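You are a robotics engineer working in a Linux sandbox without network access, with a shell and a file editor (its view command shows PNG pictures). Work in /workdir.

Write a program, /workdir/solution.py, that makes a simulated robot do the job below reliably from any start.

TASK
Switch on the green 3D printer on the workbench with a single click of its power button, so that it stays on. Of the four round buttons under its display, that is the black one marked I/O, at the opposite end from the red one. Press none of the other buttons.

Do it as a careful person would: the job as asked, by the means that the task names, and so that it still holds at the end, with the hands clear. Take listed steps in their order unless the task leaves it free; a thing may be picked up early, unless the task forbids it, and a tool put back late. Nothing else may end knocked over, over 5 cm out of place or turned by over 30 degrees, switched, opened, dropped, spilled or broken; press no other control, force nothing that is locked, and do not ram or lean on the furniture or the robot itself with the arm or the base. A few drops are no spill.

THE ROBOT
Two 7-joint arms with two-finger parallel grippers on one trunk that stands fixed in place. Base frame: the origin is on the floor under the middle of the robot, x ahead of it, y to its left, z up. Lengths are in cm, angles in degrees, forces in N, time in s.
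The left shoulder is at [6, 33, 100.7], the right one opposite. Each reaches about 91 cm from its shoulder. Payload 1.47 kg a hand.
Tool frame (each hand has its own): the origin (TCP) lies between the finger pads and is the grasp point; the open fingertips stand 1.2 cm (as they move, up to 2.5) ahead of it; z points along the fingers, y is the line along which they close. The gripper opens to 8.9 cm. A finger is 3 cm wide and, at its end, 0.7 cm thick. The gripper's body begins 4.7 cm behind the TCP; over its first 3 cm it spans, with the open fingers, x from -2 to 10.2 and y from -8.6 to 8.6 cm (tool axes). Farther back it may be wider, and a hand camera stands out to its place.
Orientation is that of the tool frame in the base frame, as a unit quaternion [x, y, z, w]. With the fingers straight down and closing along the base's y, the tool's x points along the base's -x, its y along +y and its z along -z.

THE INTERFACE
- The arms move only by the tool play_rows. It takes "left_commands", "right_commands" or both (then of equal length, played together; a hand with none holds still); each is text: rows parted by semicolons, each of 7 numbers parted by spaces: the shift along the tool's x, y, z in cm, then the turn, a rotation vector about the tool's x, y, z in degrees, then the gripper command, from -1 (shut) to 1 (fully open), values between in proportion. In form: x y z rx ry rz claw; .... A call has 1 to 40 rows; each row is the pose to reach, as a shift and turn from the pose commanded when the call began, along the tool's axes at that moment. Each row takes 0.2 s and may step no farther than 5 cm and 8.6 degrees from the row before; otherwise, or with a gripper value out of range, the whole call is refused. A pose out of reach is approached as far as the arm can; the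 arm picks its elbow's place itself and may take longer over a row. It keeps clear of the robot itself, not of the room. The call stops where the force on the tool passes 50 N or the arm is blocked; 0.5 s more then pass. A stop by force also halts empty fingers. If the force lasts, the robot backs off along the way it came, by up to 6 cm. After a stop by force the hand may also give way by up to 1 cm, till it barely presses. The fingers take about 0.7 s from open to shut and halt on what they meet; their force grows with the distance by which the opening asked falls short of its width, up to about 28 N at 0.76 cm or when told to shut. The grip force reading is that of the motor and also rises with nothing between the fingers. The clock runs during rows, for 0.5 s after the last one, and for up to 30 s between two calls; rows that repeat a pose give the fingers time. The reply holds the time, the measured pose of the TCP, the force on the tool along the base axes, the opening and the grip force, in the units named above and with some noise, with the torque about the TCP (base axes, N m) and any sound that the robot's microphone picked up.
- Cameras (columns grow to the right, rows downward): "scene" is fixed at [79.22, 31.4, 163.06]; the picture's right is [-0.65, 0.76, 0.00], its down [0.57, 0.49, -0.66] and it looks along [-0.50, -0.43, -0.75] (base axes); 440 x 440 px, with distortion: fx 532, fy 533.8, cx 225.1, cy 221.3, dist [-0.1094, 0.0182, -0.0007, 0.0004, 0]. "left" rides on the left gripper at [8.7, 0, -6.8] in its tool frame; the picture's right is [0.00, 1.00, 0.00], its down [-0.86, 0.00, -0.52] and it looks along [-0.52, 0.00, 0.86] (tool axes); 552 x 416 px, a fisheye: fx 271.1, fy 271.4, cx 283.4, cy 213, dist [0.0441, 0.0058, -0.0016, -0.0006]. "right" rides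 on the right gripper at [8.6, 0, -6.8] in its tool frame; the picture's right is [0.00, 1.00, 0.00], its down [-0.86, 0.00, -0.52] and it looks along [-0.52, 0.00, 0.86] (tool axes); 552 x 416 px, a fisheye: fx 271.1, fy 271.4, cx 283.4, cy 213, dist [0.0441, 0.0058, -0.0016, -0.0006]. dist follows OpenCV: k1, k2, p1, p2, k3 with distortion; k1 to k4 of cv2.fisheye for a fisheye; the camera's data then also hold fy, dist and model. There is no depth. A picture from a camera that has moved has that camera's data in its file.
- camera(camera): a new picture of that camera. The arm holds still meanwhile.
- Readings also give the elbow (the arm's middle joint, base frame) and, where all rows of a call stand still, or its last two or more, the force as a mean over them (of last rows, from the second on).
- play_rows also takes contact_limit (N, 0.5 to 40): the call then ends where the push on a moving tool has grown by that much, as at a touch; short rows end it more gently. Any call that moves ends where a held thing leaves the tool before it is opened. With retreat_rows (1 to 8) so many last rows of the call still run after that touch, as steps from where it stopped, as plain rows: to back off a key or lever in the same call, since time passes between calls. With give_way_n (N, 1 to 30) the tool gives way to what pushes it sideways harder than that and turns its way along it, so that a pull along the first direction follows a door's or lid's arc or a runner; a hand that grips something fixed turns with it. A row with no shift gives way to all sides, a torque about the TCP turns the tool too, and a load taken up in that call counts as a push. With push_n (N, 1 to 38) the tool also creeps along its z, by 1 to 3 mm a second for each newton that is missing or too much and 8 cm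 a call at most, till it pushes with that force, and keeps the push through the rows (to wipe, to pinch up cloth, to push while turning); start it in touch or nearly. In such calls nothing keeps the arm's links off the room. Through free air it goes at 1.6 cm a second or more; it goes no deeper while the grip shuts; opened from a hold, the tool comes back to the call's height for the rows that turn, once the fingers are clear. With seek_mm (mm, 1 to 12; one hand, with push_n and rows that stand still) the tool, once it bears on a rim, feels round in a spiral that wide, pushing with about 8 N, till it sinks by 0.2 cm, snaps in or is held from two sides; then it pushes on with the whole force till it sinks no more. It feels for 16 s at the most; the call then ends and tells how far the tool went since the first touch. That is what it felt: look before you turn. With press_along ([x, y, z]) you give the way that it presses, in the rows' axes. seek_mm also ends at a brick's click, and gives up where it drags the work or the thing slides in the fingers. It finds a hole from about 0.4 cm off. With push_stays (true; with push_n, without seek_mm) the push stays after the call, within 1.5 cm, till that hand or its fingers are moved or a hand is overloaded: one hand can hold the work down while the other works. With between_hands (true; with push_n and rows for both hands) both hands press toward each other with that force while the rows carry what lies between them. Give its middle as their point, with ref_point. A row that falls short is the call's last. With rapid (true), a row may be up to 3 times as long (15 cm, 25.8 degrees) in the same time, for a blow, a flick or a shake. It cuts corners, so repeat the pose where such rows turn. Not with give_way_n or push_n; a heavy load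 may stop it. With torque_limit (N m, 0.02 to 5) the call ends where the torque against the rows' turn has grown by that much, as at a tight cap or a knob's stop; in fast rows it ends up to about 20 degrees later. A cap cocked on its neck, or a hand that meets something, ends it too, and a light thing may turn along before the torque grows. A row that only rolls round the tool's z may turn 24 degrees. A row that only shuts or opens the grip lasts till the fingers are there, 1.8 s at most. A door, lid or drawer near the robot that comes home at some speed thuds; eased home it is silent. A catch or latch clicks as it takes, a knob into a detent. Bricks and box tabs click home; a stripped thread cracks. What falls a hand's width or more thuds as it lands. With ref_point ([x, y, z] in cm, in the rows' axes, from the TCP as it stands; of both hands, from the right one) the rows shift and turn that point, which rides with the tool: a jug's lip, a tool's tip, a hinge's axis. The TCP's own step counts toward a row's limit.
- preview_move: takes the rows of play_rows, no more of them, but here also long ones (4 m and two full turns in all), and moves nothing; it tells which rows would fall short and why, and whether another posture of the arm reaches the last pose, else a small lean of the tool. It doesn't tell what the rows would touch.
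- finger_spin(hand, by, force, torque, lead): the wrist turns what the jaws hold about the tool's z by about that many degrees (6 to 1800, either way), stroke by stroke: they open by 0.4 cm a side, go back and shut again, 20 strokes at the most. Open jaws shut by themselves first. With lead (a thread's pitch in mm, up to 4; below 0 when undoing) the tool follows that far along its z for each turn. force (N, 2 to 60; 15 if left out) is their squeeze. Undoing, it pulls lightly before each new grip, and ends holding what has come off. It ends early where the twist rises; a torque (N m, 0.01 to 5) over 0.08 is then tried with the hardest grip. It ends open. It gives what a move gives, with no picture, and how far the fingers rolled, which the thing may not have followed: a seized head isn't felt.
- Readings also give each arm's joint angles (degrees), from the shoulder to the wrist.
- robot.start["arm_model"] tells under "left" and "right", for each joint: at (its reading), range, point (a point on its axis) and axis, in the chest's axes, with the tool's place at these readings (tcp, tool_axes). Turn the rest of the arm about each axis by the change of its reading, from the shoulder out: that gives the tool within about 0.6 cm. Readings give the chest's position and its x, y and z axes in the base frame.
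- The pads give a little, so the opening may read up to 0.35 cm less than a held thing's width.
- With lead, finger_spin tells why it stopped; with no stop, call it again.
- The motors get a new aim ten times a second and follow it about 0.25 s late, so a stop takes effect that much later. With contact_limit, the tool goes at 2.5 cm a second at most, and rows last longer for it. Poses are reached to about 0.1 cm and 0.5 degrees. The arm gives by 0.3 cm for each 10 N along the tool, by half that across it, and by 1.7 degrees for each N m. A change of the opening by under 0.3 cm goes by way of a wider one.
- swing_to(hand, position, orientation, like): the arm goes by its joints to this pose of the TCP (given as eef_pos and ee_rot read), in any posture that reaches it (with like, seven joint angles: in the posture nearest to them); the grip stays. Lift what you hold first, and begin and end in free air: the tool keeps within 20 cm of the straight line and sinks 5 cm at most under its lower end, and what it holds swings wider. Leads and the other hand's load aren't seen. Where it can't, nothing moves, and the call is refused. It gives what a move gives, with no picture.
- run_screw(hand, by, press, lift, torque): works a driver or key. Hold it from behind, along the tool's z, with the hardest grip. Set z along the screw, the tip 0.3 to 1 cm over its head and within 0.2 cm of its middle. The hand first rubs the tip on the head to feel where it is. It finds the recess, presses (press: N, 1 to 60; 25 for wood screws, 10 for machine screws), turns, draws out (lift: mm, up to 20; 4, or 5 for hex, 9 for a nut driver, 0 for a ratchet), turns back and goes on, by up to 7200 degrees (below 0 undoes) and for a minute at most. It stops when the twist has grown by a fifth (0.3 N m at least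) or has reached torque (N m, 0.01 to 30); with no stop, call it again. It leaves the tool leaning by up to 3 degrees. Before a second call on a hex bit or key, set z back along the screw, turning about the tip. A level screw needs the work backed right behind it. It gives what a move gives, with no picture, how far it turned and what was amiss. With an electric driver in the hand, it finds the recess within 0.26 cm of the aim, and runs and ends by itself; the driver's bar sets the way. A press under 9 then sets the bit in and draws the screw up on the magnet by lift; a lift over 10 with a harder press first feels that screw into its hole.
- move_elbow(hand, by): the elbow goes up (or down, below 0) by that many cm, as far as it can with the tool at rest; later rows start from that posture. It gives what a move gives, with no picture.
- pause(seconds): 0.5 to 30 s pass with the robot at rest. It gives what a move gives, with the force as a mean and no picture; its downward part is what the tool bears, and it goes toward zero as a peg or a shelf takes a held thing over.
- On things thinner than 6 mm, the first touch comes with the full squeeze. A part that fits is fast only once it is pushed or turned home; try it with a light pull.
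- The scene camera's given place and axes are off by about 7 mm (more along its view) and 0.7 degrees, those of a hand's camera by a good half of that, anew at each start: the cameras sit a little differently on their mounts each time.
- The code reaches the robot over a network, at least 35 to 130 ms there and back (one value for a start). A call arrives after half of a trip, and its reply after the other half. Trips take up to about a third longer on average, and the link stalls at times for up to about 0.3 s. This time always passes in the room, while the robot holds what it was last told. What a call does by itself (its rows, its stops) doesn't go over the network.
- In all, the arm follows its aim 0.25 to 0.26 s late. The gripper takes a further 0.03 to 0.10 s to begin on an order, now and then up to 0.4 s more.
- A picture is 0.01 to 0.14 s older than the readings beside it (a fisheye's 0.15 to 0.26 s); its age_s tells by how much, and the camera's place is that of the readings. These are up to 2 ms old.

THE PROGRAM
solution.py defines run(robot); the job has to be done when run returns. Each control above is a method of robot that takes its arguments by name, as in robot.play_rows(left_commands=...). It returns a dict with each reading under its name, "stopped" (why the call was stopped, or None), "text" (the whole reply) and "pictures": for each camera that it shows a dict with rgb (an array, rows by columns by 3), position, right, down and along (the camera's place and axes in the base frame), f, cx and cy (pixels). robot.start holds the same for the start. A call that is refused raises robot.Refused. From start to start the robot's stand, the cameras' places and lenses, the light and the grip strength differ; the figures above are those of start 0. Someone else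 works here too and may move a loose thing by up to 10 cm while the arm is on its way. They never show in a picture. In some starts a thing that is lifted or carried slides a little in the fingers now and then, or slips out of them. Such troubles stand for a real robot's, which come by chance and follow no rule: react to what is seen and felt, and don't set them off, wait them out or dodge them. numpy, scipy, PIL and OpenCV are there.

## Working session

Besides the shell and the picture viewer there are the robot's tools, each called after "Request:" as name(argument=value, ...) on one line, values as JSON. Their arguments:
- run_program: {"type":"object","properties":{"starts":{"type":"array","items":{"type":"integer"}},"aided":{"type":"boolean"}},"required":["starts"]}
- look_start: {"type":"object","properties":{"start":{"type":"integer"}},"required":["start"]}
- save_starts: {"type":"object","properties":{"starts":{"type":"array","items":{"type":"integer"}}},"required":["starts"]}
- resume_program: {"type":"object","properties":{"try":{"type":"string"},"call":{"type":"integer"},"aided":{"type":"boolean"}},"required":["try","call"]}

Start 0 reads:
clock: 0.0
left_eef_pos: [36.71, 13.63, 125.42]
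left_ee_rot: [0.0, 1.0, 0.0, 0.0]
left_force: [-0.5, 0.1, -0.1]
left_wrist_torque: [0.0, -0.01, 0.01]
left_grip_width: 8.88
left_grip_force: 0.2
left_joint angles: [53.1, -11.5, -16.5, 79.7, -3.5, 111.3, -144.4]
left_elbow: [6.44, 34.34, 130.4]
right_eef_pos: [34.64, -18.25, 116.59]
right_ee_rot: [0.0, 1.0, 0.0, 0.0]
right_force: [-0.1, 0.1, -0.3]
right_wrist_torque: [0.02, 0.01, -0.03]
right_grip_width: 8.88
right_grip_force: 0.2
right_joint angles: [69.6, -31.6, -27.2, 108.7, -14.1, 99.7, -136.4]
right_elbow: [4.26, -44.59, 128.19]
chest position: [0.0, -0.0, 100.69]
chest axes: [[1.0, -0.0002, 0.0], [0.0002, 1.0, 0.0], [0.0, 0.0, 1.0]]
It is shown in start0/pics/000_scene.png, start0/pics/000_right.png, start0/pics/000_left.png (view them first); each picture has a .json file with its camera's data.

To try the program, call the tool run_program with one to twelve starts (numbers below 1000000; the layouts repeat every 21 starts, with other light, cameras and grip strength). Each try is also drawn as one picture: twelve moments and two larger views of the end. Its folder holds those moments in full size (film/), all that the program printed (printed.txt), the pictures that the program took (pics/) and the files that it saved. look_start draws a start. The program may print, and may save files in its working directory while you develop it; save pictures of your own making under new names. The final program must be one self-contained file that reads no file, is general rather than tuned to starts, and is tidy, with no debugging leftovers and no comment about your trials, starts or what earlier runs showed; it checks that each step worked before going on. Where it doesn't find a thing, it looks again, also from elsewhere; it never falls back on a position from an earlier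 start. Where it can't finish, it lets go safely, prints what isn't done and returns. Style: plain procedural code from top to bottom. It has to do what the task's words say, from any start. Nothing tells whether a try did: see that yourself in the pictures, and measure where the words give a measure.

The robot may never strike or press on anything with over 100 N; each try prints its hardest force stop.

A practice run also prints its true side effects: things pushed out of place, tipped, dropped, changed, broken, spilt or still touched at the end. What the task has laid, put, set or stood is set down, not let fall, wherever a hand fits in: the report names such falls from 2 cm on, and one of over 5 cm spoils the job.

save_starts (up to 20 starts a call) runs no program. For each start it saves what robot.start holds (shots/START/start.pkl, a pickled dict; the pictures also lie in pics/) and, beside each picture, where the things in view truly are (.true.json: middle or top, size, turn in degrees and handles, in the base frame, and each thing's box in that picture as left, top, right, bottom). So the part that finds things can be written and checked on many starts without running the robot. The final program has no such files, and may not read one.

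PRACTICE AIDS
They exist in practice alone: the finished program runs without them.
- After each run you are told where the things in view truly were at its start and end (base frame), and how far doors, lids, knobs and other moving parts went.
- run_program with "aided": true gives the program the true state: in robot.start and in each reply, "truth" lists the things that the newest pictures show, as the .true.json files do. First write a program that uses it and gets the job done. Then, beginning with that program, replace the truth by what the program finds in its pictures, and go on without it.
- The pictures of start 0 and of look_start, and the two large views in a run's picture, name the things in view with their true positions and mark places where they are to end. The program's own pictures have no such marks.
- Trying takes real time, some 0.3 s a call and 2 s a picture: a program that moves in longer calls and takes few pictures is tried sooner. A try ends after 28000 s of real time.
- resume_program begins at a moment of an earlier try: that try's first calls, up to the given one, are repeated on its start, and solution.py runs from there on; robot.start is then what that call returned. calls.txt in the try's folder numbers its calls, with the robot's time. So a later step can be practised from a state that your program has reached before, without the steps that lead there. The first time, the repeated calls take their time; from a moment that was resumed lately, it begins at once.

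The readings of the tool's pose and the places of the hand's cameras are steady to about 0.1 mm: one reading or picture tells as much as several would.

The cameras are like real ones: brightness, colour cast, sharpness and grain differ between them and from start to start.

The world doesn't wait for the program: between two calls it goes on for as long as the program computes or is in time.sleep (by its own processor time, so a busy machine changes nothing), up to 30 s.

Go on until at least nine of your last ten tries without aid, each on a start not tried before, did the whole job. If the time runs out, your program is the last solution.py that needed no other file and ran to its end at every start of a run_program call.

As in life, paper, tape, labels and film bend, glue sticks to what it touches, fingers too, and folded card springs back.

```bash
cd /workdir; ls -laR . | head -50; cat start0/pics/*.json
```

```text
.:
total 16
drwxr-xr-x  4 agent agent 4096 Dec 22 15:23 .
drwxr-xr-x 22 root  root  4096 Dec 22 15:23 ..
drwxr-xr-x  2 agent agent 4096 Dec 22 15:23 pics
drwxr-xr-x  3 agent agent 4096 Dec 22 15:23 start0

./pics:
total 8
drwxr-xr-x 2 agent agent 4096 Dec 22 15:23 .
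drwxr-xr-x 4 agent agent 4096 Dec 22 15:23 ..

./start0:
total 12
drwxr-xr-x 3 agent agent 4096 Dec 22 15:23 .
drwxr-xr-x 4 agent agent 4096 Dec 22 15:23 ..
drwxr-xr-x 2 agent agent 4096 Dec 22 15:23 pics

./start0/pics:
total 832
drwxr-xr-x 2 agent agent   4096 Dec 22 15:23 .
drwxr-xr-x 3 agent agent   4096 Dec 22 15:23 ..
-rw-r--r-- 1 agent agent    272 Jan  1  1970 000_left.json
-rw-r--r-- 1 agent agent 280412 Jan  1  1970 000_left.png
-rw-r--r-- 1 agent agent    273 Jan  1  1970 000_right.json
-rw-r--r-- 1 agent agent 280334 Jan  1  1970 000_right.png
-rw-r--r-- 1 agent agent    274 Jan  1  1970 000_scene.json
-rw-r--r-- 1 agent agent 264002 Jan  1  1970 000_scene.png
{"position": [28.04, 13.59, 132.16], "right": [-0.0003, 1.0, -0.0004], "down": [0.8563, 0.0004, 0.5165], "along": [0.5165, -0.0002, -0.8563], "f": 271.1, "cx": 283.4, "cy": 213.0, "fy": 271.4, "dist": [0.0441, 0.0058, -0.0016, -0.0006], "model": "fisheye", "age_s": 0.177}{"position": [25.96, -18.28, 123.32], "right": [-0.0005, 1.0, -0.0005], "down": [0.8561, 0.0007, 0.5168], "along": [0.5168, -0.0001, -0.8561], "f": 271.1, "cx": 283.4, "cy": 213.0, "fy": 271.4, "dist": [0.0441, 0.0058, -0.0016, -0.0006], "model": "fisheye", "age_s": 0.233}{"position": [79.22, 31.4, 163.06], "right": [-0.6527, 0.7576, 0.0], "down": [0.5701, 0.4912, -0.6586], "along": [-0.4989, -0.4298, -0.7525], "f": 532.0, "cx": 225.1, "cy": 221.3, "fy": 533.8, "dist": [-0.1094, 0.0182, -0.0007, 0.0004, 0], "model": "radial", "age_s": 0.058}
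```

View /workdir/start0/pics/000_scene.png

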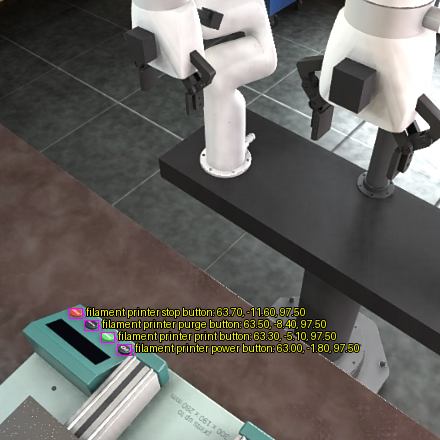

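View /workdir/start0/pics/000_right.png

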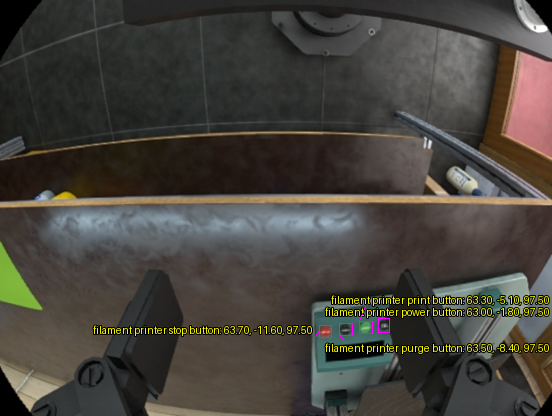

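View /workdir/start0/pics/000_left.png

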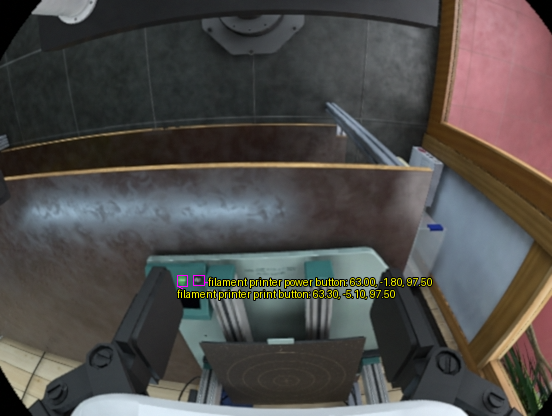

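Request:
save_starts(starts=[0,1,2,3,4,5,6,7,8,9])

```text
shots/0: start.pkl, pics/000_scene.true.json, pics/000_right.true.json, pics/000_left.true.json
shots/1: start.pkl, pics/000_scene.true.json, pics/000_right.true.json, pics/000_left.true.json
shots/2: start.pkl, pics/000_scene.true.json, pics/000_right.true.json, pics/000_left.true.json
shots/3: start.pkl, pics/000_scene.true.json, pics/000_right.true.json, pics/000_left.true.json
shots/4: start.pkl, pics/000_scene.true.json, pics/000_right.true.json, pics/000_left.true.json
shots/5: start.pkl, pics/000_scene.true.json, pics/000_right.true.json, pics/000_left.true.json
shots/6: start.pkl, pics/000_scene.true.json, pics/000_right.true.json, pics/000_left.true.json
shots/7: start.pkl, pics/000_scene.true.json, pics/000_right.true.json, pics/000_left.true.json
shots/8: start.pkl, pics/000_scene.true.json, pics/000_right.true.json, pics/000_left.true.json
shots/9: start.pkl, pics/000_scene.true.json, pics/000_right.true.json, pics/000_left.true.json
```

```bash
cd /workdir; ls -R shots/0; cat shots/0/pics/*true.json; python -c "
import pickle
d=pickle.load(open('shots/0/start.pkl','rb'))
for k,v in d.items():
    if k!='pictures': print(k,v)
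for k,v in d['pictures'].items(): print(k,{a:b for a,b in v.items() if a!='rgb'})
"; nproc; python -c "import cv2,scipy,numpy;print(cv2.__version__,scipy.__version__,numpy.__version__)"
```

```text
shots/0:
pics
start.pkl

shots/0/pics:
000_left.json
000_left.png
000_left.true.json
000_right.json
000_right.png
000_right.true.json
000_scene.json
000_scene.png
000_scene.true.json
{"time_s": 0.0, "things": [{"name": "filament printer power button", "centre": [63.0, -1.8, 97.5], "handles": [[62.9, -1.8, 97.6]], "moves": "slides", "axis": [0.56, 0.04, -0.83], "now": -0.0, "shut_open": [0.0, 0.2], "box": [193, 275, 204, 285]}, {"name": "filament printer stop button", "centre": [63.7, -11.6, 97.5], "handles": [[63.6, -11.6, 97.6]], "moves": "slides", "axis": [0.56, 0.04, -0.83], "now": -0.0, "shut_open": [0.0, 0.2]}, {"name": "filament printer purge button", "centre": [63.5, -8.4, 97.5], "handles": [[63.4, -8.4, 97.6]], "moves": "slides", "axis": [0.56, 0.04, -0.83], "now": -0.0, "shut_open": [0.0, 0.2]}, {"name": "filament printer print button", "centre": [63.3, -5.1, 97.5], "handles": [[63.1, -5.1, 97.6]], "moves": "slides", "axis": [0.56, 0.04, -0.83], "now": -0.0, "shut_open": [0.0, 0.2], "box": [177, 275, 187, 286]}]}{"time_s": 0.0, "things": [{"name": "filament printer power button", "centre": [63.0, -1.8, 97.5], "handles": [[62.9, -1.8, 97.6]], "moves": "slides", "axis": [0.56, 0.04, -0.83], "now": -0.0, "shut_open": [0.0, 0.2], "box": [378, 318, 389, 332]}, {"name": "filament printer stop button", "centre": [63.7, -11.6, 97.5], "handles": [[63.6, -11.6, 97.6]], "moves": "slides", "axis": [0.56, 0.04, -0.83], "now": -0.0, "shut_open": [0.0, 0.2], "box": [319, 325, 331, 337]}, {"name": "filament printer purge button", "centre": [63.5, -8.4, 97.5], "handles": [[63.4, -8.4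, 97.6]], "moves": "slides", "axis": [0.56, 0.04, -0.83], "now": -0.0, "shut_open": [0.0, 0.2], "box": [339, 323, 352, 335]}, {"name": "filament printer print button", "centre": [63.3, -5.1, 97.5], "handles": [[63.1, -5.1, 97.6]], "moves": "slides", "axis": [0.56, 0.04, -0.83], "now": -0.0, "shut_open": [0.0, 0.2], "box": [359, 321, 372, 333]}]}{"time_s": 0.0, "things": [{"name": "filament printer power button", "centre": [63.0, -1.8, 97.5], "handles": [[62.9, -1.8, 97.6]], "moves": "slides", "axis": [0.56, 0.04, -0.83], "now": -0.0, "shut_open": [0.0, 0.2], "box": [117, 344, 131, 355]}, {"name": "filament printer stop button", "centre": [63.7, -11.6, 97.5], "handles": [[63.6, -11.6, 97.6]], "moves": "slides", "axis": [0.56, 0.04, -0.83], "now": -0.0, "shut_open": [0.0, 0.2], "box": [69, 308, 82, 318]}, {"name": "filament printer purge button", "centre": [63.5, -8.4, 97.5], "handles": [[63.4, -8.4, 97.6]], "moves": "slides", "axis": [0.56, 0.04, -0.83], "now": -0.0, "shut_open": [0.0, 0.2], "box": [84, 320, 98, 330]}, {"name": "filament printer print button", "centre": [63.3, -5.1, 97.5], "handles": [[63.1, -5.1, 97.6]], "moves": "slides", "axis": [0.56, 0.04, -0.83], "now": -0.0, "shut_open": [0.0, 0.2], "box": [101, 332, 114, 342]}]}stopped None
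text clock: 0.0
left_eef_pos: [36.71, 13.63, 125.42]
left_ee_rot: [0.0, 1.0, 0.0, 0.0]
left_force: [-0.5, 0.1, -0.1]
left_wrist_torque: [0.0, -0.01, 0.01]
left_grip_width: 8.88
left_grip_force: 0.2
left_joint angles: [53.1, -11.5, -16.5, 79.7, -3.5, 111.3, -144.4]
left_elbow: [6.44, 34.34, 130.4]
right_eef_pos: [34.64, -18.25, 116.59]
right_ee_rot: [0.0, 1.0, 0.0, 0.0]
right_force: [-0.1, 0.1, -0.3]
right_wrist_torque: [0.02, 0.01, -0.03]
right_grip_width: 8.88
right_grip_force: 0.2
right_joint angles: [69.6, -31.6, -27.2, 108.7, -14.1, 99.7, -136.4]
right_elbow: [4.26, -44.59, 128.19]
chest position: [0.0, -0.0, 100.69]
chest axes: [[1.0, -0.0002, 0.0], [0.0002, 1.0, 0.0], [0.0, 0.0, 1.0]]
clock 0.0
left_eef_pos [36.71, 13.63, 125.42]
left_ee_rot [0.0, 1.0, 0.0, 0.0]
left_force [-0.5, 0.1, -0.1]
left_wrist_torque [0.0, -0.01, 0.01]
left_grip_width 8.88
left_grip_force 0.2
left_joint angles [53.1, -11.5, -16.5, 79.7, -3.5, 111.3, -144.4]
left_elbow [6.44, 34.34, 130.4]
right_eef_pos [34.64, -18.25, 116.59]
right_ee_rot [0.0, 1.0, 0.0, 0.0]
right_force [-0.1, 0.1, -0.3]
right_wrist_torque [0.02, 0.01, -0.03]
right_grip_width 8.88
right_grip_force 0.2
right_joint angles [69.6, -31.6, -27.2, 108.7, -14.1, 99.7, -136.4]
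right_elbow [4.26, -44.59, 128.19]
chest position [0.0, -0.0, 100.69]
chest axes [[1.0, -0.0002, 0.0], [0.0002, 1.0, 0.0], [0.0, 0.0, 1.0]]
arm_model {'left': {'at': [53.1, -11.54, -16.48, 79.69, -3.49, 111.35, -144.36], 'range': [[-175.0, 175.0], [-116.0, 118.0], [-175.0, 175.0], [-3.0, 181.0], [-175.0, 175.0], [-95.0, 178.0], [-175.0, 175.0]], 'point': [[6.0, 33.0, 0.0], [6.0, 33.0, 0.0], [2.48, 37.69, 28.71], [6.63, 34.64, 29.71], [30.54, 18.07, 49.39], [30.54, 18.07, 49.39], [36.71, 13.64, 39.69]], 'axis': [[0.0, 0.0, -1.0], [0.7997, 0.6004, 0.0], [0.1201, -0.16, -0.9798], [0.5999, 0.7981, -0.0568], [-0.7567, 0.5429, -0.3641], [0.583, 0.8125, 0.0], [-0.0001, 0.0001, 1.0]], 'slides': [False, False, False, False, False, False, False], 'tcp': [36.72, 13.63, 24.71], 'tool_axes': [[-1.0, 0.0003, -0.0001], [0.0003, 1.0, -0.0001], [0.0001, -0.0001, -1.0]]}, 'right': {'at': [69.6, -31.61, -27.2, 108.73, -14.06, 99.66, -136.44], 'range': [[-175.0, 175.0], [-116.0, 118.0], [-175.0, 175.0], [-3.0, 181.0], [-175.0, 175.0], [-95.0, 178.0], [-175.0, 175.0]], 'point': [[6.0, -33.0, 0.0], [6.0, -33.0, 0.0], [0.65, -47.39, 24.95], [4.28, -44.5, 27.4], [29.14, -23.47, 40.56], [29.14, -23.47, 40.56], [34.64, -18.24, 30.86]], 'axis': [[0.0, 0.0, 1.0], [-0.9373, 0.3486, 0.0], [-0.1827, -0.4912, 0.8517], [-0.6979, 0.6749, 0.2396], [0.7145, 0.6792, 0.1679], [-0.689, 0.7247, 0.0001], [0.0001, 0.0002, -1.0]], 'slides': [False, False, False, False, False, False, False], 'tcp': [34.65, -18.23, 15.88], 'tool_axes': [[-1.0, 0.0002, -0.0001], [0.0002, 1.0, 0.0002], [0.0001, 0.0002, -1.0]]}}
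scene {'position': array([ 79.22,  31.4 , 163.06]), 'right': array([-0.6527,  0.7576,  0.    ]), 'down': array([ 0.5701,  0.4912, -0.6586]), 'along': array([-0.4989, -0.4298, -0.7525]), 'f': 532.0, 'cx': 225.1, 'cy': 221.3, 'fy': 533.8, 'dist': array([-0.1094,  0.0182, -0.0007,  0.0004,  0.    ]), 'model': 'radial', 'age_s': 0.058}
right {'position': array([ 25.96, -18.28, 123.32]), 'right': array([-5.e-04,  1.e+00, -5.e-04]), 'down': array([8.561e-01, 7.000e-04, 5.168e-01]), 'along': array([ 5.168e-01, -1.000e-04, -8.561e-01]), 'f': 271.1, 'cx': 283.4, 'cy': 213.0, 'fy': 271.4, 'dist': array([ 0.0441,  0.0058, -0.0016, -0.0006]), 'model': 'fisheye', 'age_s': 0.233}
left {'position': array([ 28.04,  13.59, 132.16]), 'right': array([-3.e-04,  1.e+00, -4.e-04]), 'down': array([8.563e-01, 4.000e-04, 5.165e-01]), 'along': array([ 5.165e-01, -2.000e-04, -8.563e-01]), 'f': 271.1, 'cx': 283.4, 'cy': 213.0, 'fy': 271.4, 'dist': array([ 0.0441,  0.0058, -0.0016, -0.0006]), 'model': 'fisheye', 'age_s': 0.177}
2
4.12.0 1.16.1 2.3.5
```

Request:
save_starts(starts=[10,11,12,13,14,15,16,17,18,19,20])

```text
shots/10: start.pkl, pics/000_scene.true.json, pics/000_right.true.json, pics/000_left.true.json
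shots/11: start.pkl, pics/000_scene.true.json, pics/000_right.true.json, pics/000_left.true.json
shots/12: start.pkl, pics/000_scene.true.json, pics/000_right.true.json, pics/000_left.true.json
shots/13: start.pkl, pics/000_scene.true.json, pics/000_right.true.json, pics/000_left.true.json
shots/14: start.pkl, pics/000_scene.true.json, pics/000_right.true.json, pics/000_left.true.json
shots/15: start.pkl, pics/000_scene.true.json, pics/000_right.true.json, pics/000_left.true.json
shots/16: start.pkl, pics/000_scene.true.json, pics/000_right.true.json, pics/000_left.true.json
shots/17: start.pkl, pics/000_scene.true.json, pics/000_right.true.json, pics/000_left.true.json
shots/18: start.pkl, pics/000_scene.true.json, pics/000_right.true.json, pics/000_left.true.json
shots/19: start.pkl, pics/000_scene.true.json, pics/000_right.true.json, pics/000_left.true.json
shots/20: start.pkl, pics/000_scene.true.json, pics/000_right.true.json, pics/000_left.true.json
```

```bash
cd /workdir; cat > summ.py <<'E'
import pickle,json,glob,os,numpy as np,cv2
ss=sorted(int(s) for s in os.listdir('shots'))
for s in ss:
    d=pickle.load(open(f'shots/{s}/start.pkl','rb'))
    T={}
    vis={}
    for c in ['scene','left','right']:
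        t=json.load(open(f'shots/{s}/pics/000_{c}.true.json'))['things']
        for x in t: T[x['name']]=x
        vis[c]=sum('box' in x for x in t)
    p=T.get('filament printer power button'); r=T.get('filament printer stop button')
    print(s,p and (p['centre'],p['axis'],p['shut_open']),r and r['centre'],vis,d['left_eef_pos'],d['right_eef_pos'],d['chest position'],d['pictures']['scene']['position'],len(T))
for k in range(0,len(ss),7):
    rows=[]
    for s in ss[k:k+7]:
        d=pickle.load(open(f'shots/{s}/start.pkl','rb'))
        ims=[cv2.resize(d['pictures'][c]['rgb'],(int(d['pictures'][c]['rgb'].shape[1]*300/d['pictures'][c]['rgb'].shape[0]),300)) for c in ['scene','left','right']]
        r=np.hstack(ims); r=cv2.resize(r,(1096,300)); cv2.putText(r,str(s),(5,25),0,1,(255,255,0),2); rows.append(r)
    cv2.imwrite(f'pics/sheet{k}.png',np.vstack(rows)[...,::-1])
E
python summ.py
```

```text
0 ([63.0, -1.8, 97.5], [0.56, 0.04, -0.83], [0.0, 0.2]) [63.7, -11.6, 97.5] {'scene': 4, 'left': 2, 'right': 4} [36.71, 13.63, 125.42] [34.64, -18.25, 116.59] [0.0, -0.0, 100.69] [ 79.22  31.4  163.06] 4
1 ([68.0, -1.8, 97.5], [0.56, 0.04, -0.83], [0.0, 0.2]) [68.7, -11.6, 97.5] {'scene': 4, 'left': 2, 'right': 4} [37.25, 12.09, 118.4] [35.38, -16.76, 124.52] [0.0, -0.02, 100.69] [ 79.75 -51.84 151.61] 4
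2 ([68.0, -6.8, 97.5], [0.56, 0.04, -0.83], [0.0, 0.2]) [68.7, -16.6, 97.5] {'scene': 4, 'left': 3, 'right': 4} [31.38, 6.52, 124.25] [34.37, -18.74, 117.51] [0.01, 0.01, 100.7] [ 76.64 -69.46 190.8 ] 4
3 ([63.0, -1.8, 97.5], [0.56, 0.04, -0.83], [0.0, 0.2]) [63.7, -11.6, 97.5] {'scene': 4, 'left': 1, 'right': 4} [36.26, 14.75, 115.26] [35.22, -17.12, 118.94] [0.01, 0.01, 100.71] [ 79.35 -35.59 159.72] 4
4 ([68.0, -1.8, 97.5], [0.56, 0.04, -0.83], [0.0, 0.2]) [68.7, -11.6, 97.5] {'scene': 4, 'left': 2, 'right': 4} [37.78, 10.39, 119.85] [35.56, -16.43, 125.31] [0.0, -0.01, 100.71] [ 97.42  57.04 183.78] 4
5 ([68.0, -6.8, 97.5], [0.56, 0.04, -0.83], [0.0, 0.2]) [68.7, -16.6, 97.5] {'scene': 4, 'left': 1, 'right': 4} [37.11, 12.54, 116.41] [35.29, -16.95, 123.65] [0.0, 0.01, 100.7] [ 80.83  38.   160.09] 4
6 ([63.0, -1.8, 97.5], [0.56, 0.04, -0.83], [0.0, 0.2]) [63.7, -11.6, 97.5] {'scene': 4, 'left': 2, 'right': 4} [36.33, 14.6, 120.13] [34.18, -19.1, 124.87] [0.01, 0.0, 100.7] [ 78.3   41.96 157.21] 4
7 ([68.0, -1.8, 97.5], [0.56, 0.04, -0.83], [0.0, 0.2]) [68.7, -11.6, 97.5] {'scene': 4, 'left': 2, 'right': 4} [37.37, 11.69, 116.07] [36.55, -14.06, 121.51] [-0.01, 0.01, 100.71] [ 84.67 -33.54 160.49] 4
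8 ([68.0, -6.8, 97.5], [0.56, 0.04, -0.83], [0.0, 0.2]) [68.7, -16.6, 97.5] {'scene': 4, 'left': 2, 'right': 4} [31.28, 7.03, 125.39] [35.69, -16.06, 116.28] [-0.0, 0.0, 100.72] [ 72.34  30.08 168.14] 4
9 ([63.0, -1.8, 97.5], [0.56, 0.04, -0.83], [0.0, 0.2]) [63.7, -11.6, 97.5] {'scene': 4, 'left': 1, 'right': 4} [35.01, 17.58, 123.6] [35.96, -15.44, 116.43] [0.0, -0.0, 100.72] [ 74.3   31.62 168.22] 4
10 ([68.0, -1.8, 97.5], [0.56, 0.04, -0.83], [0.0, 0.2]) [68.7, -11.6, 97.5] {'scene': 4, 'left': 1, 'right': 4} [35.19, 17.15, 115.31] [35.24, -17.1, 124.97] [-0.01, 0.01, 100.69] [ 86.   -49.47 149.95] 4
11 ([68.0, -6.8, 97.5], [0.56, 0.04, -0.83], [0.0, 0.2]) [68.7, -16.6, 97.5] {'scene': 4, 'left': 1, 'right': 4} [38.28, 8.27, 116.33] [35.78, -15.92, 122.13] [0.0, 0.02, 100.7] [ 86.38 -42.45 154.18] 4
12 ([68.0, -1.8, 97.5], [0.56, 0.04, -0.83], [0.0, 0.2]) [68.7, -11.6, 97.5] {'scene': 4, 'left': 1, 'right': 4} [35.88, 15.67, 115.04] [36.9, -13.14, 116.11] [0.0, -0.01, 100.69] [ 91.71 -26.18 157.35] 4
13 ([68.0, -6.8, 97.5], [0.56, 0.04, -0.83], [0.0, 0.2]) [68.7, -16.6, 97.5] {'scene': 4, 'left': 0, 'right': 4} [37.74, 10.35, 114.93] [35.34, -16.84, 116.41] [0.0, -0.01, 100.7] [ 91.   -32.39 157.06] 4
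14 ([68.0, -1.8, 97.5], [0.56, 0.04, -0.83], [0.0, 0.2]) [68.7, -11.6, 97.5] {'scene': 4, 'left': 2, 'right': 4} [36.99, 12.86, 123.12] [35.97, -15.43, 124.48] [-0.01, 0.01, 100.7] [ 91.85 -20.49 164.94] 4
15 ([68.0, -6.8, 97.5], [0.56, 0.04, -0.83], [0.0, 0.2]) [68.7, -16.6, 97.5] {'scene': 4, 'left': 2, 'right': 4} [30.85, 8.55, 124.51] [32.96, -21.15, 116.03] [-0.0, -0.02, 100.7] [ 71.91  33.7  166.35] 4
16 ([68.0, -1.8, 97.5], [0.56, 0.04, -0.83], [0.0, 0.2]) [68.7, -11.6, 97.5] {'scene': 4, 'left': 0, 'right': 4} [35.67, 16.13, 120.06] [36.14, -15.11, 116.6] [-0.0, -0.01, 100.69] [ 61.48 -57.94 145.56] 4
17 ([68.0, -6.8, 97.5], [0.56, 0.04, -0.83], [0.0, 0.2]) [68.7, -16.6, 97.5] {'scene': 4, 'left': 1, 'right': 4} [37.66, 10.69, 121.09] [33.98, -19.46, 118.53] [0.03, -0.01, 100.7] [ 90.37 -26.02 162.94] 4
18 ([68.0, -1.8, 97.5], [0.56, 0.04, -0.83], [0.0, 0.2]) [68.7, -11.6, 97.5] {'scene': 4, 'left': 2, 'right': 4} [36.78, 13.46, 124.79] [35.96, -15.46, 122.57] [0.0, -0.0, 100.7] [ 76.82 -43.63 159.98] 4
19 ([68.0, -6.8, 97.5], [0.56, 0.04, -0.83], [0.0, 0.2]) [68.7, -16.6, 97.5] {'scene': 4, 'left': 0, 'right': 4} [36.22, 14.95, 115.21] [33.19, -20.83, 122.8] [0.0, -0.01, 100.69] [ 86.57 -54.49 145.92] 4
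20 ([68.0, -6.8, 97.5], [0.56, 0.04, -0.83], [0.0, 0.2]) None {'scene': 1, 'left': 0, 'right': 1} [36.36, 14.51, 119.66] [32.78, -21.48, 125.16] [-0.02, 0.01, 100.69] [ 81.1  -65.22 194.68] 1
```

View /workdir/pics/sheet0.png

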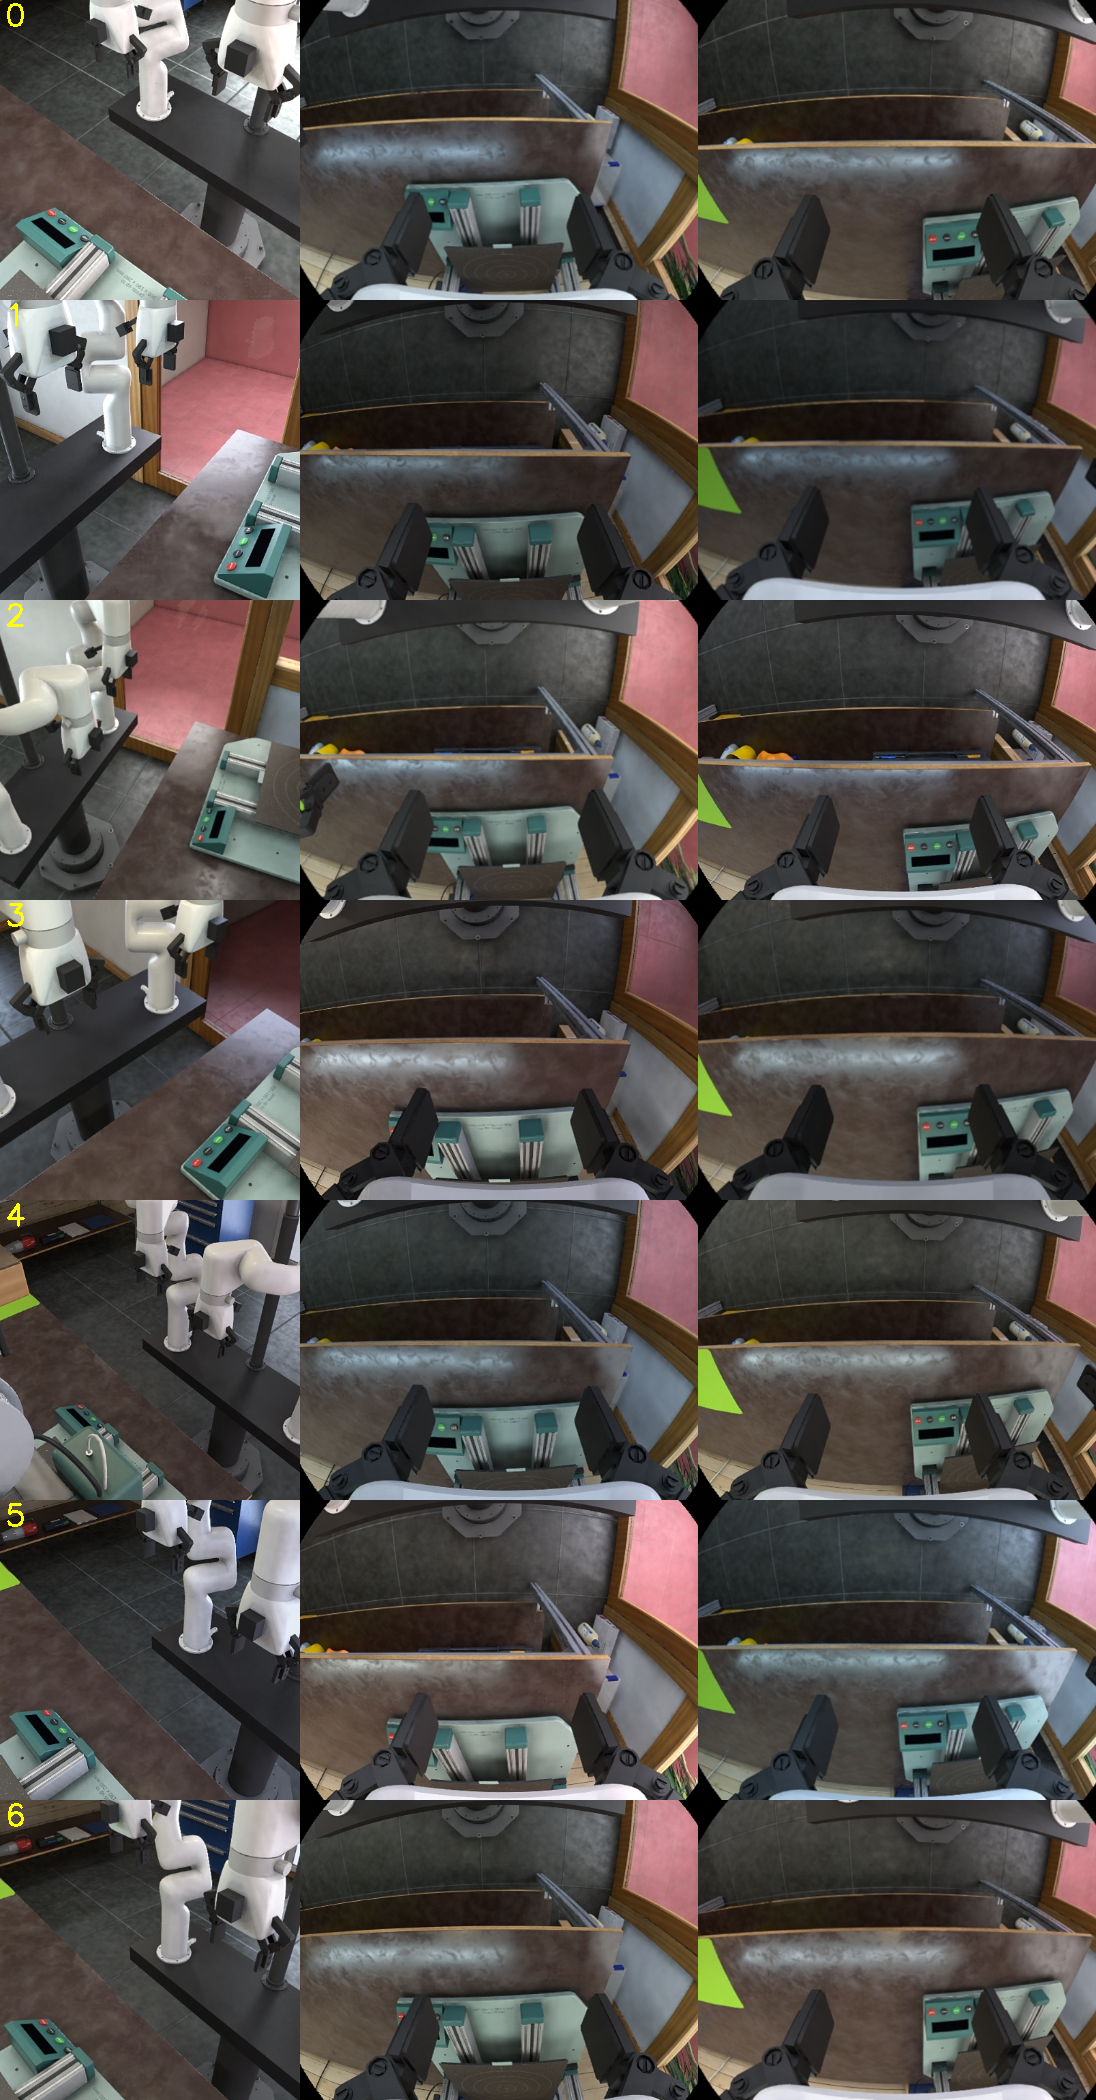

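View /workdir/pics/sheet7.png

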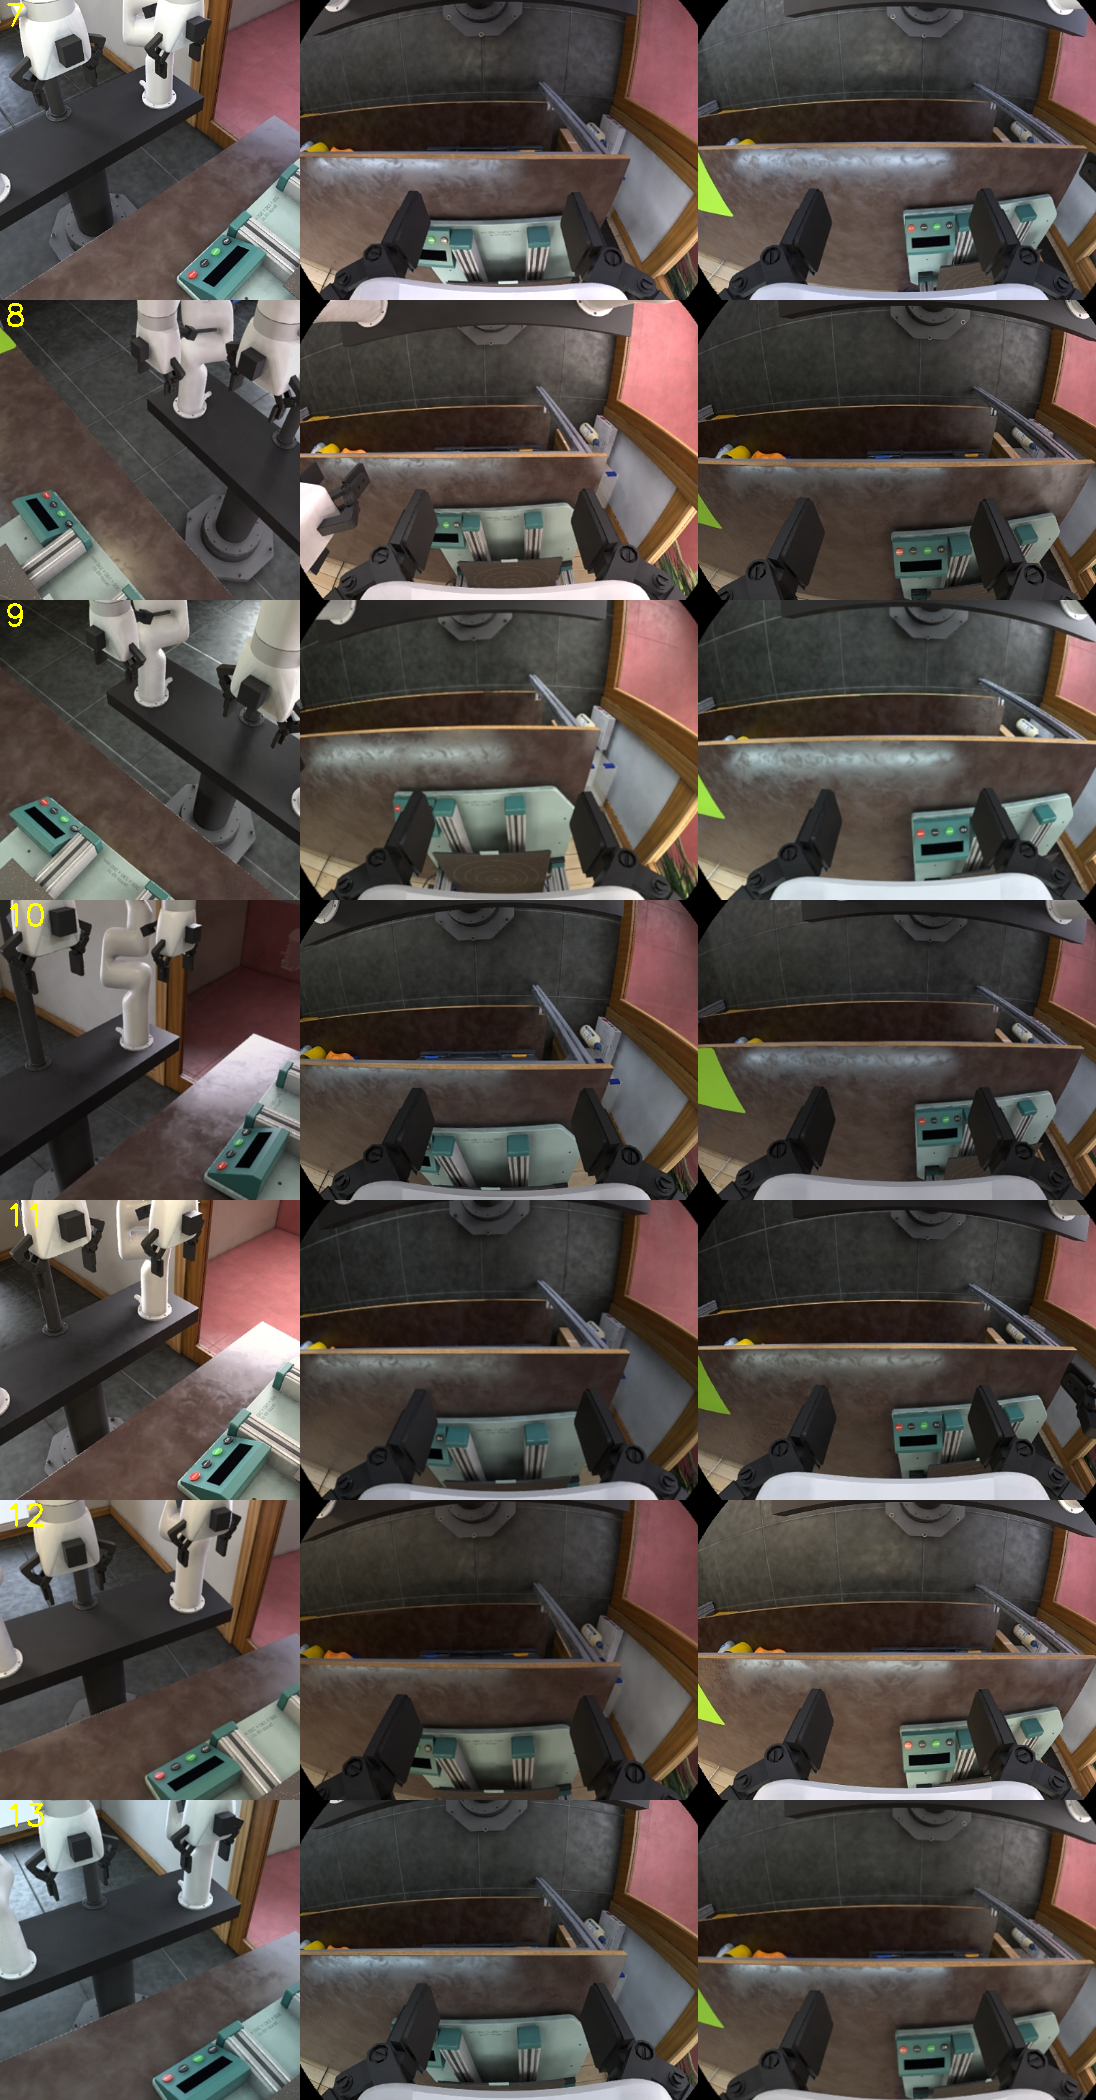

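View /workdir/pics/sheet14.png

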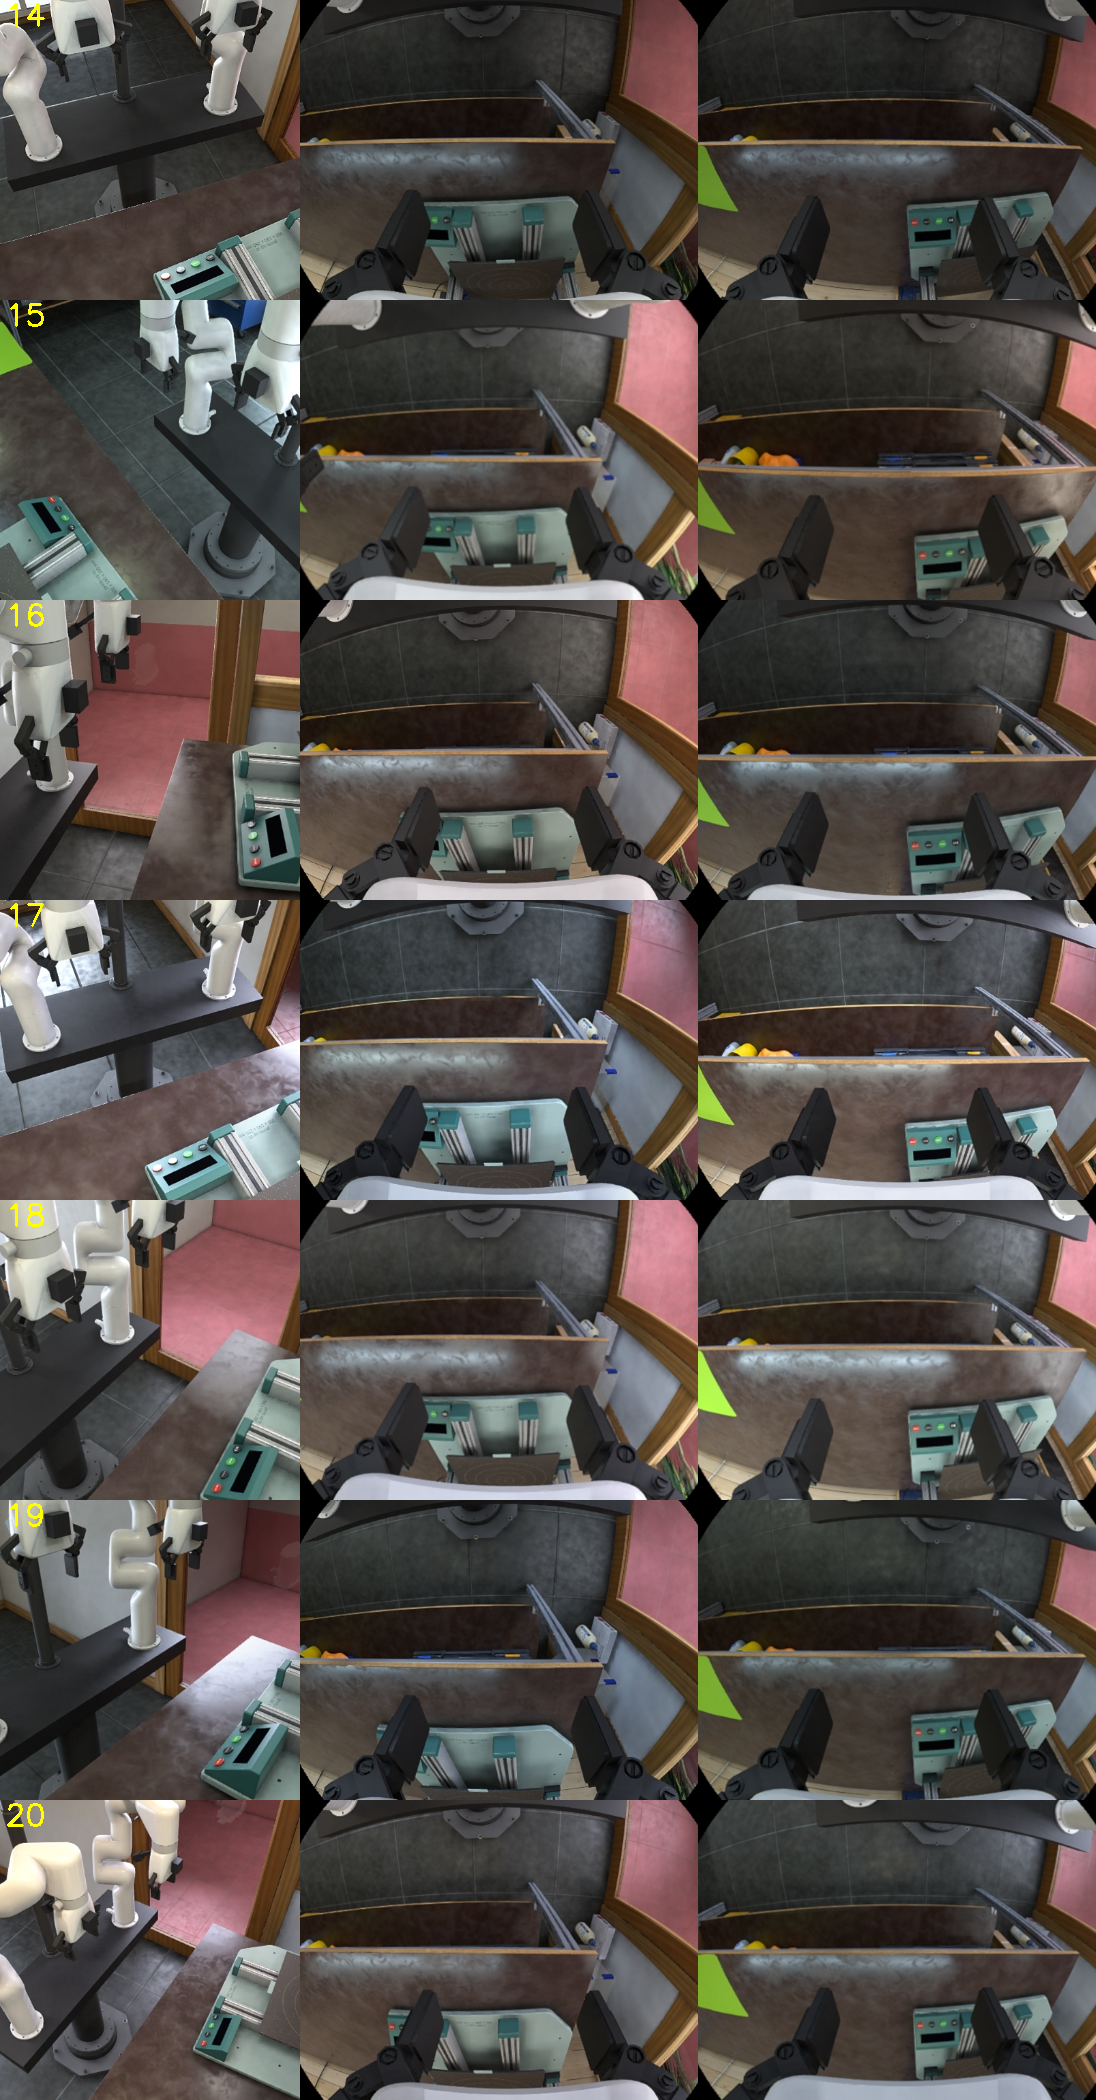

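```bash
cd /workdir; cat shots/20/pics/*true.json
```

```text
{"time_s": 0.0, "things": [{"name": "filament printer power button", "centre": [68.0, -6.8, 97.5], "handles": [[67.9, -6.8, 97.6]], "moves": "slides", "axis": [0.56, 0.04, -0.83], "now": -0.0, "shut_open": [0.0, 0.2]}]}{"time_s": 0.0, "things": [{"name": "filament printer power button", "centre": [68.0, -6.8, 97.5], "handles": [[67.9, -6.8, 97.6]], "moves": "slides", "axis": [0.56, 0.04, -0.83], "now": -0.0, "shut_open": [0.0, 0.2], "box": [351, 303, 361, 314]}]}{"time_s": 0.0, "things": [{"name": "filament printer power button", "centre": [68.0, -6.8, 97.5], "handles": [[67.9, -6.8, 97.6]], "moves": "slides", "axis": [0.56, 0.04, -0.83], "now": -0.0, "shut_open": [0.0, 0.2], "box": [312, 314, 320, 323]}]}
```

```bash
cd /workdir; cat > solution.py <<'E'
import numpy as np, pickle
from scipy.spatial.transform import Rotation as Rot

def rows_to(p0,R0,p1,R1,claw,step=2.5,turn=6):
    d=R0.T@(p1-p0); rv=Rot.from_matrix(R0.T@R1).as_rotvec(degrees=True)
    n=int(max(np.linalg.norm(d)/step,np.linalg.norm(rv)/turn,1))+1
    return ";".join(" ".join(f"{v:.4f}" for v in [*(d*min(k,n)/n),*(rv*min(k,n)/n),claw]) for k in range(1,n+3))
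def run(robot):
    s=robot.start
    T={t['name']:t for t in s['truth']}
    b=T['filament printer power button']
    P=np.array(b['handles'][0]); z=np.array(b['axis']); z/=np.linalg.norm(z)
    y=np.cross([0,0,1],z); y/=np.linalg.norm(y); x=np.cross(y,z)
    R=np.c_[x,y,z]; print(R)
    log=[]
    def go(p,R,claw):
        nonlocal s
        rows=rows_to(np.array(s['right_eef_pos']),Rot.from_quat(s['right_ee_rot']).as_matrix(),p,R,claw)
        print(robot.preview_move(right_commands=rows))
        s=robot.play_rows(right_commands=rows)
        print(s['text'],list(s.keys()),list(s['pictures'].keys()))
        c=robot.camera(camera='right'); log.append(c); print(c['text'],list(c.keys()))
    go(P-15*z,R,1)
    go(P-7*z-5*y,R,1)
    go(P-7*z-5*y-6*x,R,1)
    go(P-5*z-6*x,R,1)
    go(P-5*z,R,1)
    go(P-5*z,R,-1)
    s=robot.pause(seconds=1);print(s['text'])
    go(P-3.5*z,R,-1)
    log.append(robot.camera(camera='scene'))
    log.append(robot.camera(camera='left'))
    go(P-15*z,R,-1)
    pickle.dump(log,open('log.pkl','wb'))
E
```

```text
(no output)
```

Request:
run_program(starts=[0], aided=true)

```text
start 0: the program ran to its end; ended at 17 s after 27 calls; force stops 0; side effects: none; picture: runs/003_start0/film.png
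truly, at the start (base frame, cm): filament printer power button middle [63.0, -1.8, 97.5], slid to -0.0 (shut 0.0, open 0.2); filament printer stop button middle [63.7, -11.6, 97.5], slid to -0.0 (shut 0.0, open 0.2); filament printer purge button middle [63.5, -8.4, 97.5], slid to -0.0 (shut 0.0, open 0.2); filament printer print button middle [63.3, -5.1, 97.5], slid to -0.0 (shut 0.0, open 0.2)
truly, at the end (base frame, cm): filament printer power button middle [63.0, -1.8, 97.5], slid to -0.0 (shut 0.0, open 0.2); filament printer print button middle [63.3, -5.1, 97.5], slid to -0.0 (shut 0.0, open 0.2); filament printer purge button middle [63.5, -8.4, 97.5], slid to -0.0 (shut 0.0, open 0.2); filament printer stop button middle [63.7, -11.6, 97.5], slid to -0.0 (shut 0.0, open 0.2); filament printer middle [86.7, 11.2, 125.2], turned -86.0 degrees; build plate middle [91.7, 14.7, 102.8], turned -86.0 degrees; print bed middle [92.5, 14.1, 101.7], slid to 0.0 (shut 0.0, open 20.0)
truly, parts that move: filament printer power button slides from 0 (shut) to 2 (open) mm: -0 at the start, -0 to -0 on the way, -0 at the end; filament printer stop button slides from 0 (shut) to 2 (open) mm: -0 at the start, -0 to -0 on the way, -0 at the end; filament printer purge button slides from 0 (shut) to 2 (open) mm: -0 at the start, -0 to -0 on the way, -0 at the end; filament printer print button slides from 0 (shut) to 2 (open) mm: -0 at the start, -0 to -0 on the way, -0 at the end; print bed slides from 0 (shut) to 200 (open) mm: 0 at the start, 0 to 0 on the way, 0 at the end
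63.0, -1.8, 97.5], 'handles': [[62.9, -1.8, 97.6]], 'moves': 'slides', 'axis': [0.56, 0.04, -0.83], 'now': -0.0, 'shut_open': [0.0, 0.2]}, {'name': 'filament printer print button', 'centre': [63.3, -5.1, 97.5], 'handles': [[63.1, -5.1, 97.6]], 'moves': 'slides', 'axis': [0.56, 0.04, -0.83], 'now': -0.0, 'shut_open': [0.0, 0.2]}, {'name': 'filament printer purge button', 'centre': [63.5, -8.4, 97.5], 'handles': [[63.4, -8.4, 97.6]], 'moves': 'slides', 'axis': [0.56, 0.04, -0.83], 'now': -0.0, 'shut_open': [0.0, 0.2]}, {'name': 'filament printer stop button', 'centre': [63.7, -11.6, 97.5], 'handles': [[63.6, -11.6, 97.6]], 'moves': 'slides', 'axis': [0.56, 0.04, -0.83], 'now': -0.0, 'shut_open': [0.0, 0.2]}, {'name': 'filament printer', 'centre': [86.7, 11.2, 125.2], 'size': [57.6, 54.0, 66.4], 'yaw': -86.0, 'tilt': 0, 'foot_top_z': [92.0, 158.4]}, {'name': 'print bed', 'centre': [92.5, 14.1, 101.7], 'moves': 'slides', 'axis': [-1.0, -0.07, 0.0], 'now': 0.0, 'shut_open': [0.0, 20.0]}, {'name': 'build plate', 'centre': [91.7, 14.7, 102.8], 'size': [33.8, 36.5, 0.2], 'yaw': -86.0, 'tilt': 0, 'foot_top_z': [102.7, 102.9]}], 'pictures': {}}
clock: 16.5
left_eef_pos: [36.7, 13.62, 125.42]
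left_ee_rot: [0.0, 1.0, 0.0, 0.0]
left_force: [0.3, 0.1, 0.3]
left_mean force: [-0.22, -0.07, 0.24]
left_wrist_torque: [0.03, -0.01, -0.02]
left_grip_width: 8.88
left_grip_force: 0.0
left_joint angles: [53.1, -11.5, -16.5, 79.7, -3.5, 111.3, -144.4]
left_elbow: [6.44, 34.34, 130.4]
right_eef_pos: [54.53, -2.49, 110.03]
right_ee_rot: [-0.034, 0.956, 0.01, 0.29]
right_force: [-0.9, 0.3, 0.5]
right_mean force: [-0.28, -0.29, 0.03]
right_wrist_torque: [0.0, 0.02, 0.0]
right_grip_width: 0.01
right_grip_force: 17.3
right_joint angles: [71.3, -3.0, -32.9, 109.2, -27.1, 47.4, -132.2]
right_elbow: [9.79, -31.4, 129.91]
right joints allow a turn about the tool's z of: [300.0, -40.0]
chest position: [0.0, -0.0, 100.69]
chest axes: [[1.0, 0.0, 0.0], [0.0, 1.0, 0.0], [0.0, 0.0, 1.0]] ['stopped', 'text', 'clock', 'left_eef_pos', 'left_ee_rot', 'left_force', 'left_mean force', 'left_wrist_torque', 'left_grip_width', 'left_grip_force', 'left_joint angles', 'left_elbow', 'right_eef_pos', 'right_ee_rot', 'right_force', 'right_mean force', 'right_wrist_torque', 'right_grip_width', 'right_grip_force', 'right_joint angles', 'right_elbow', "right joints allow a turn about the tool's z of", 'chest position', 'chest axes', 'truth', 'pictures'] []
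taken ['stopped', 'text', 'taken', 'truth', 'pictures']
```

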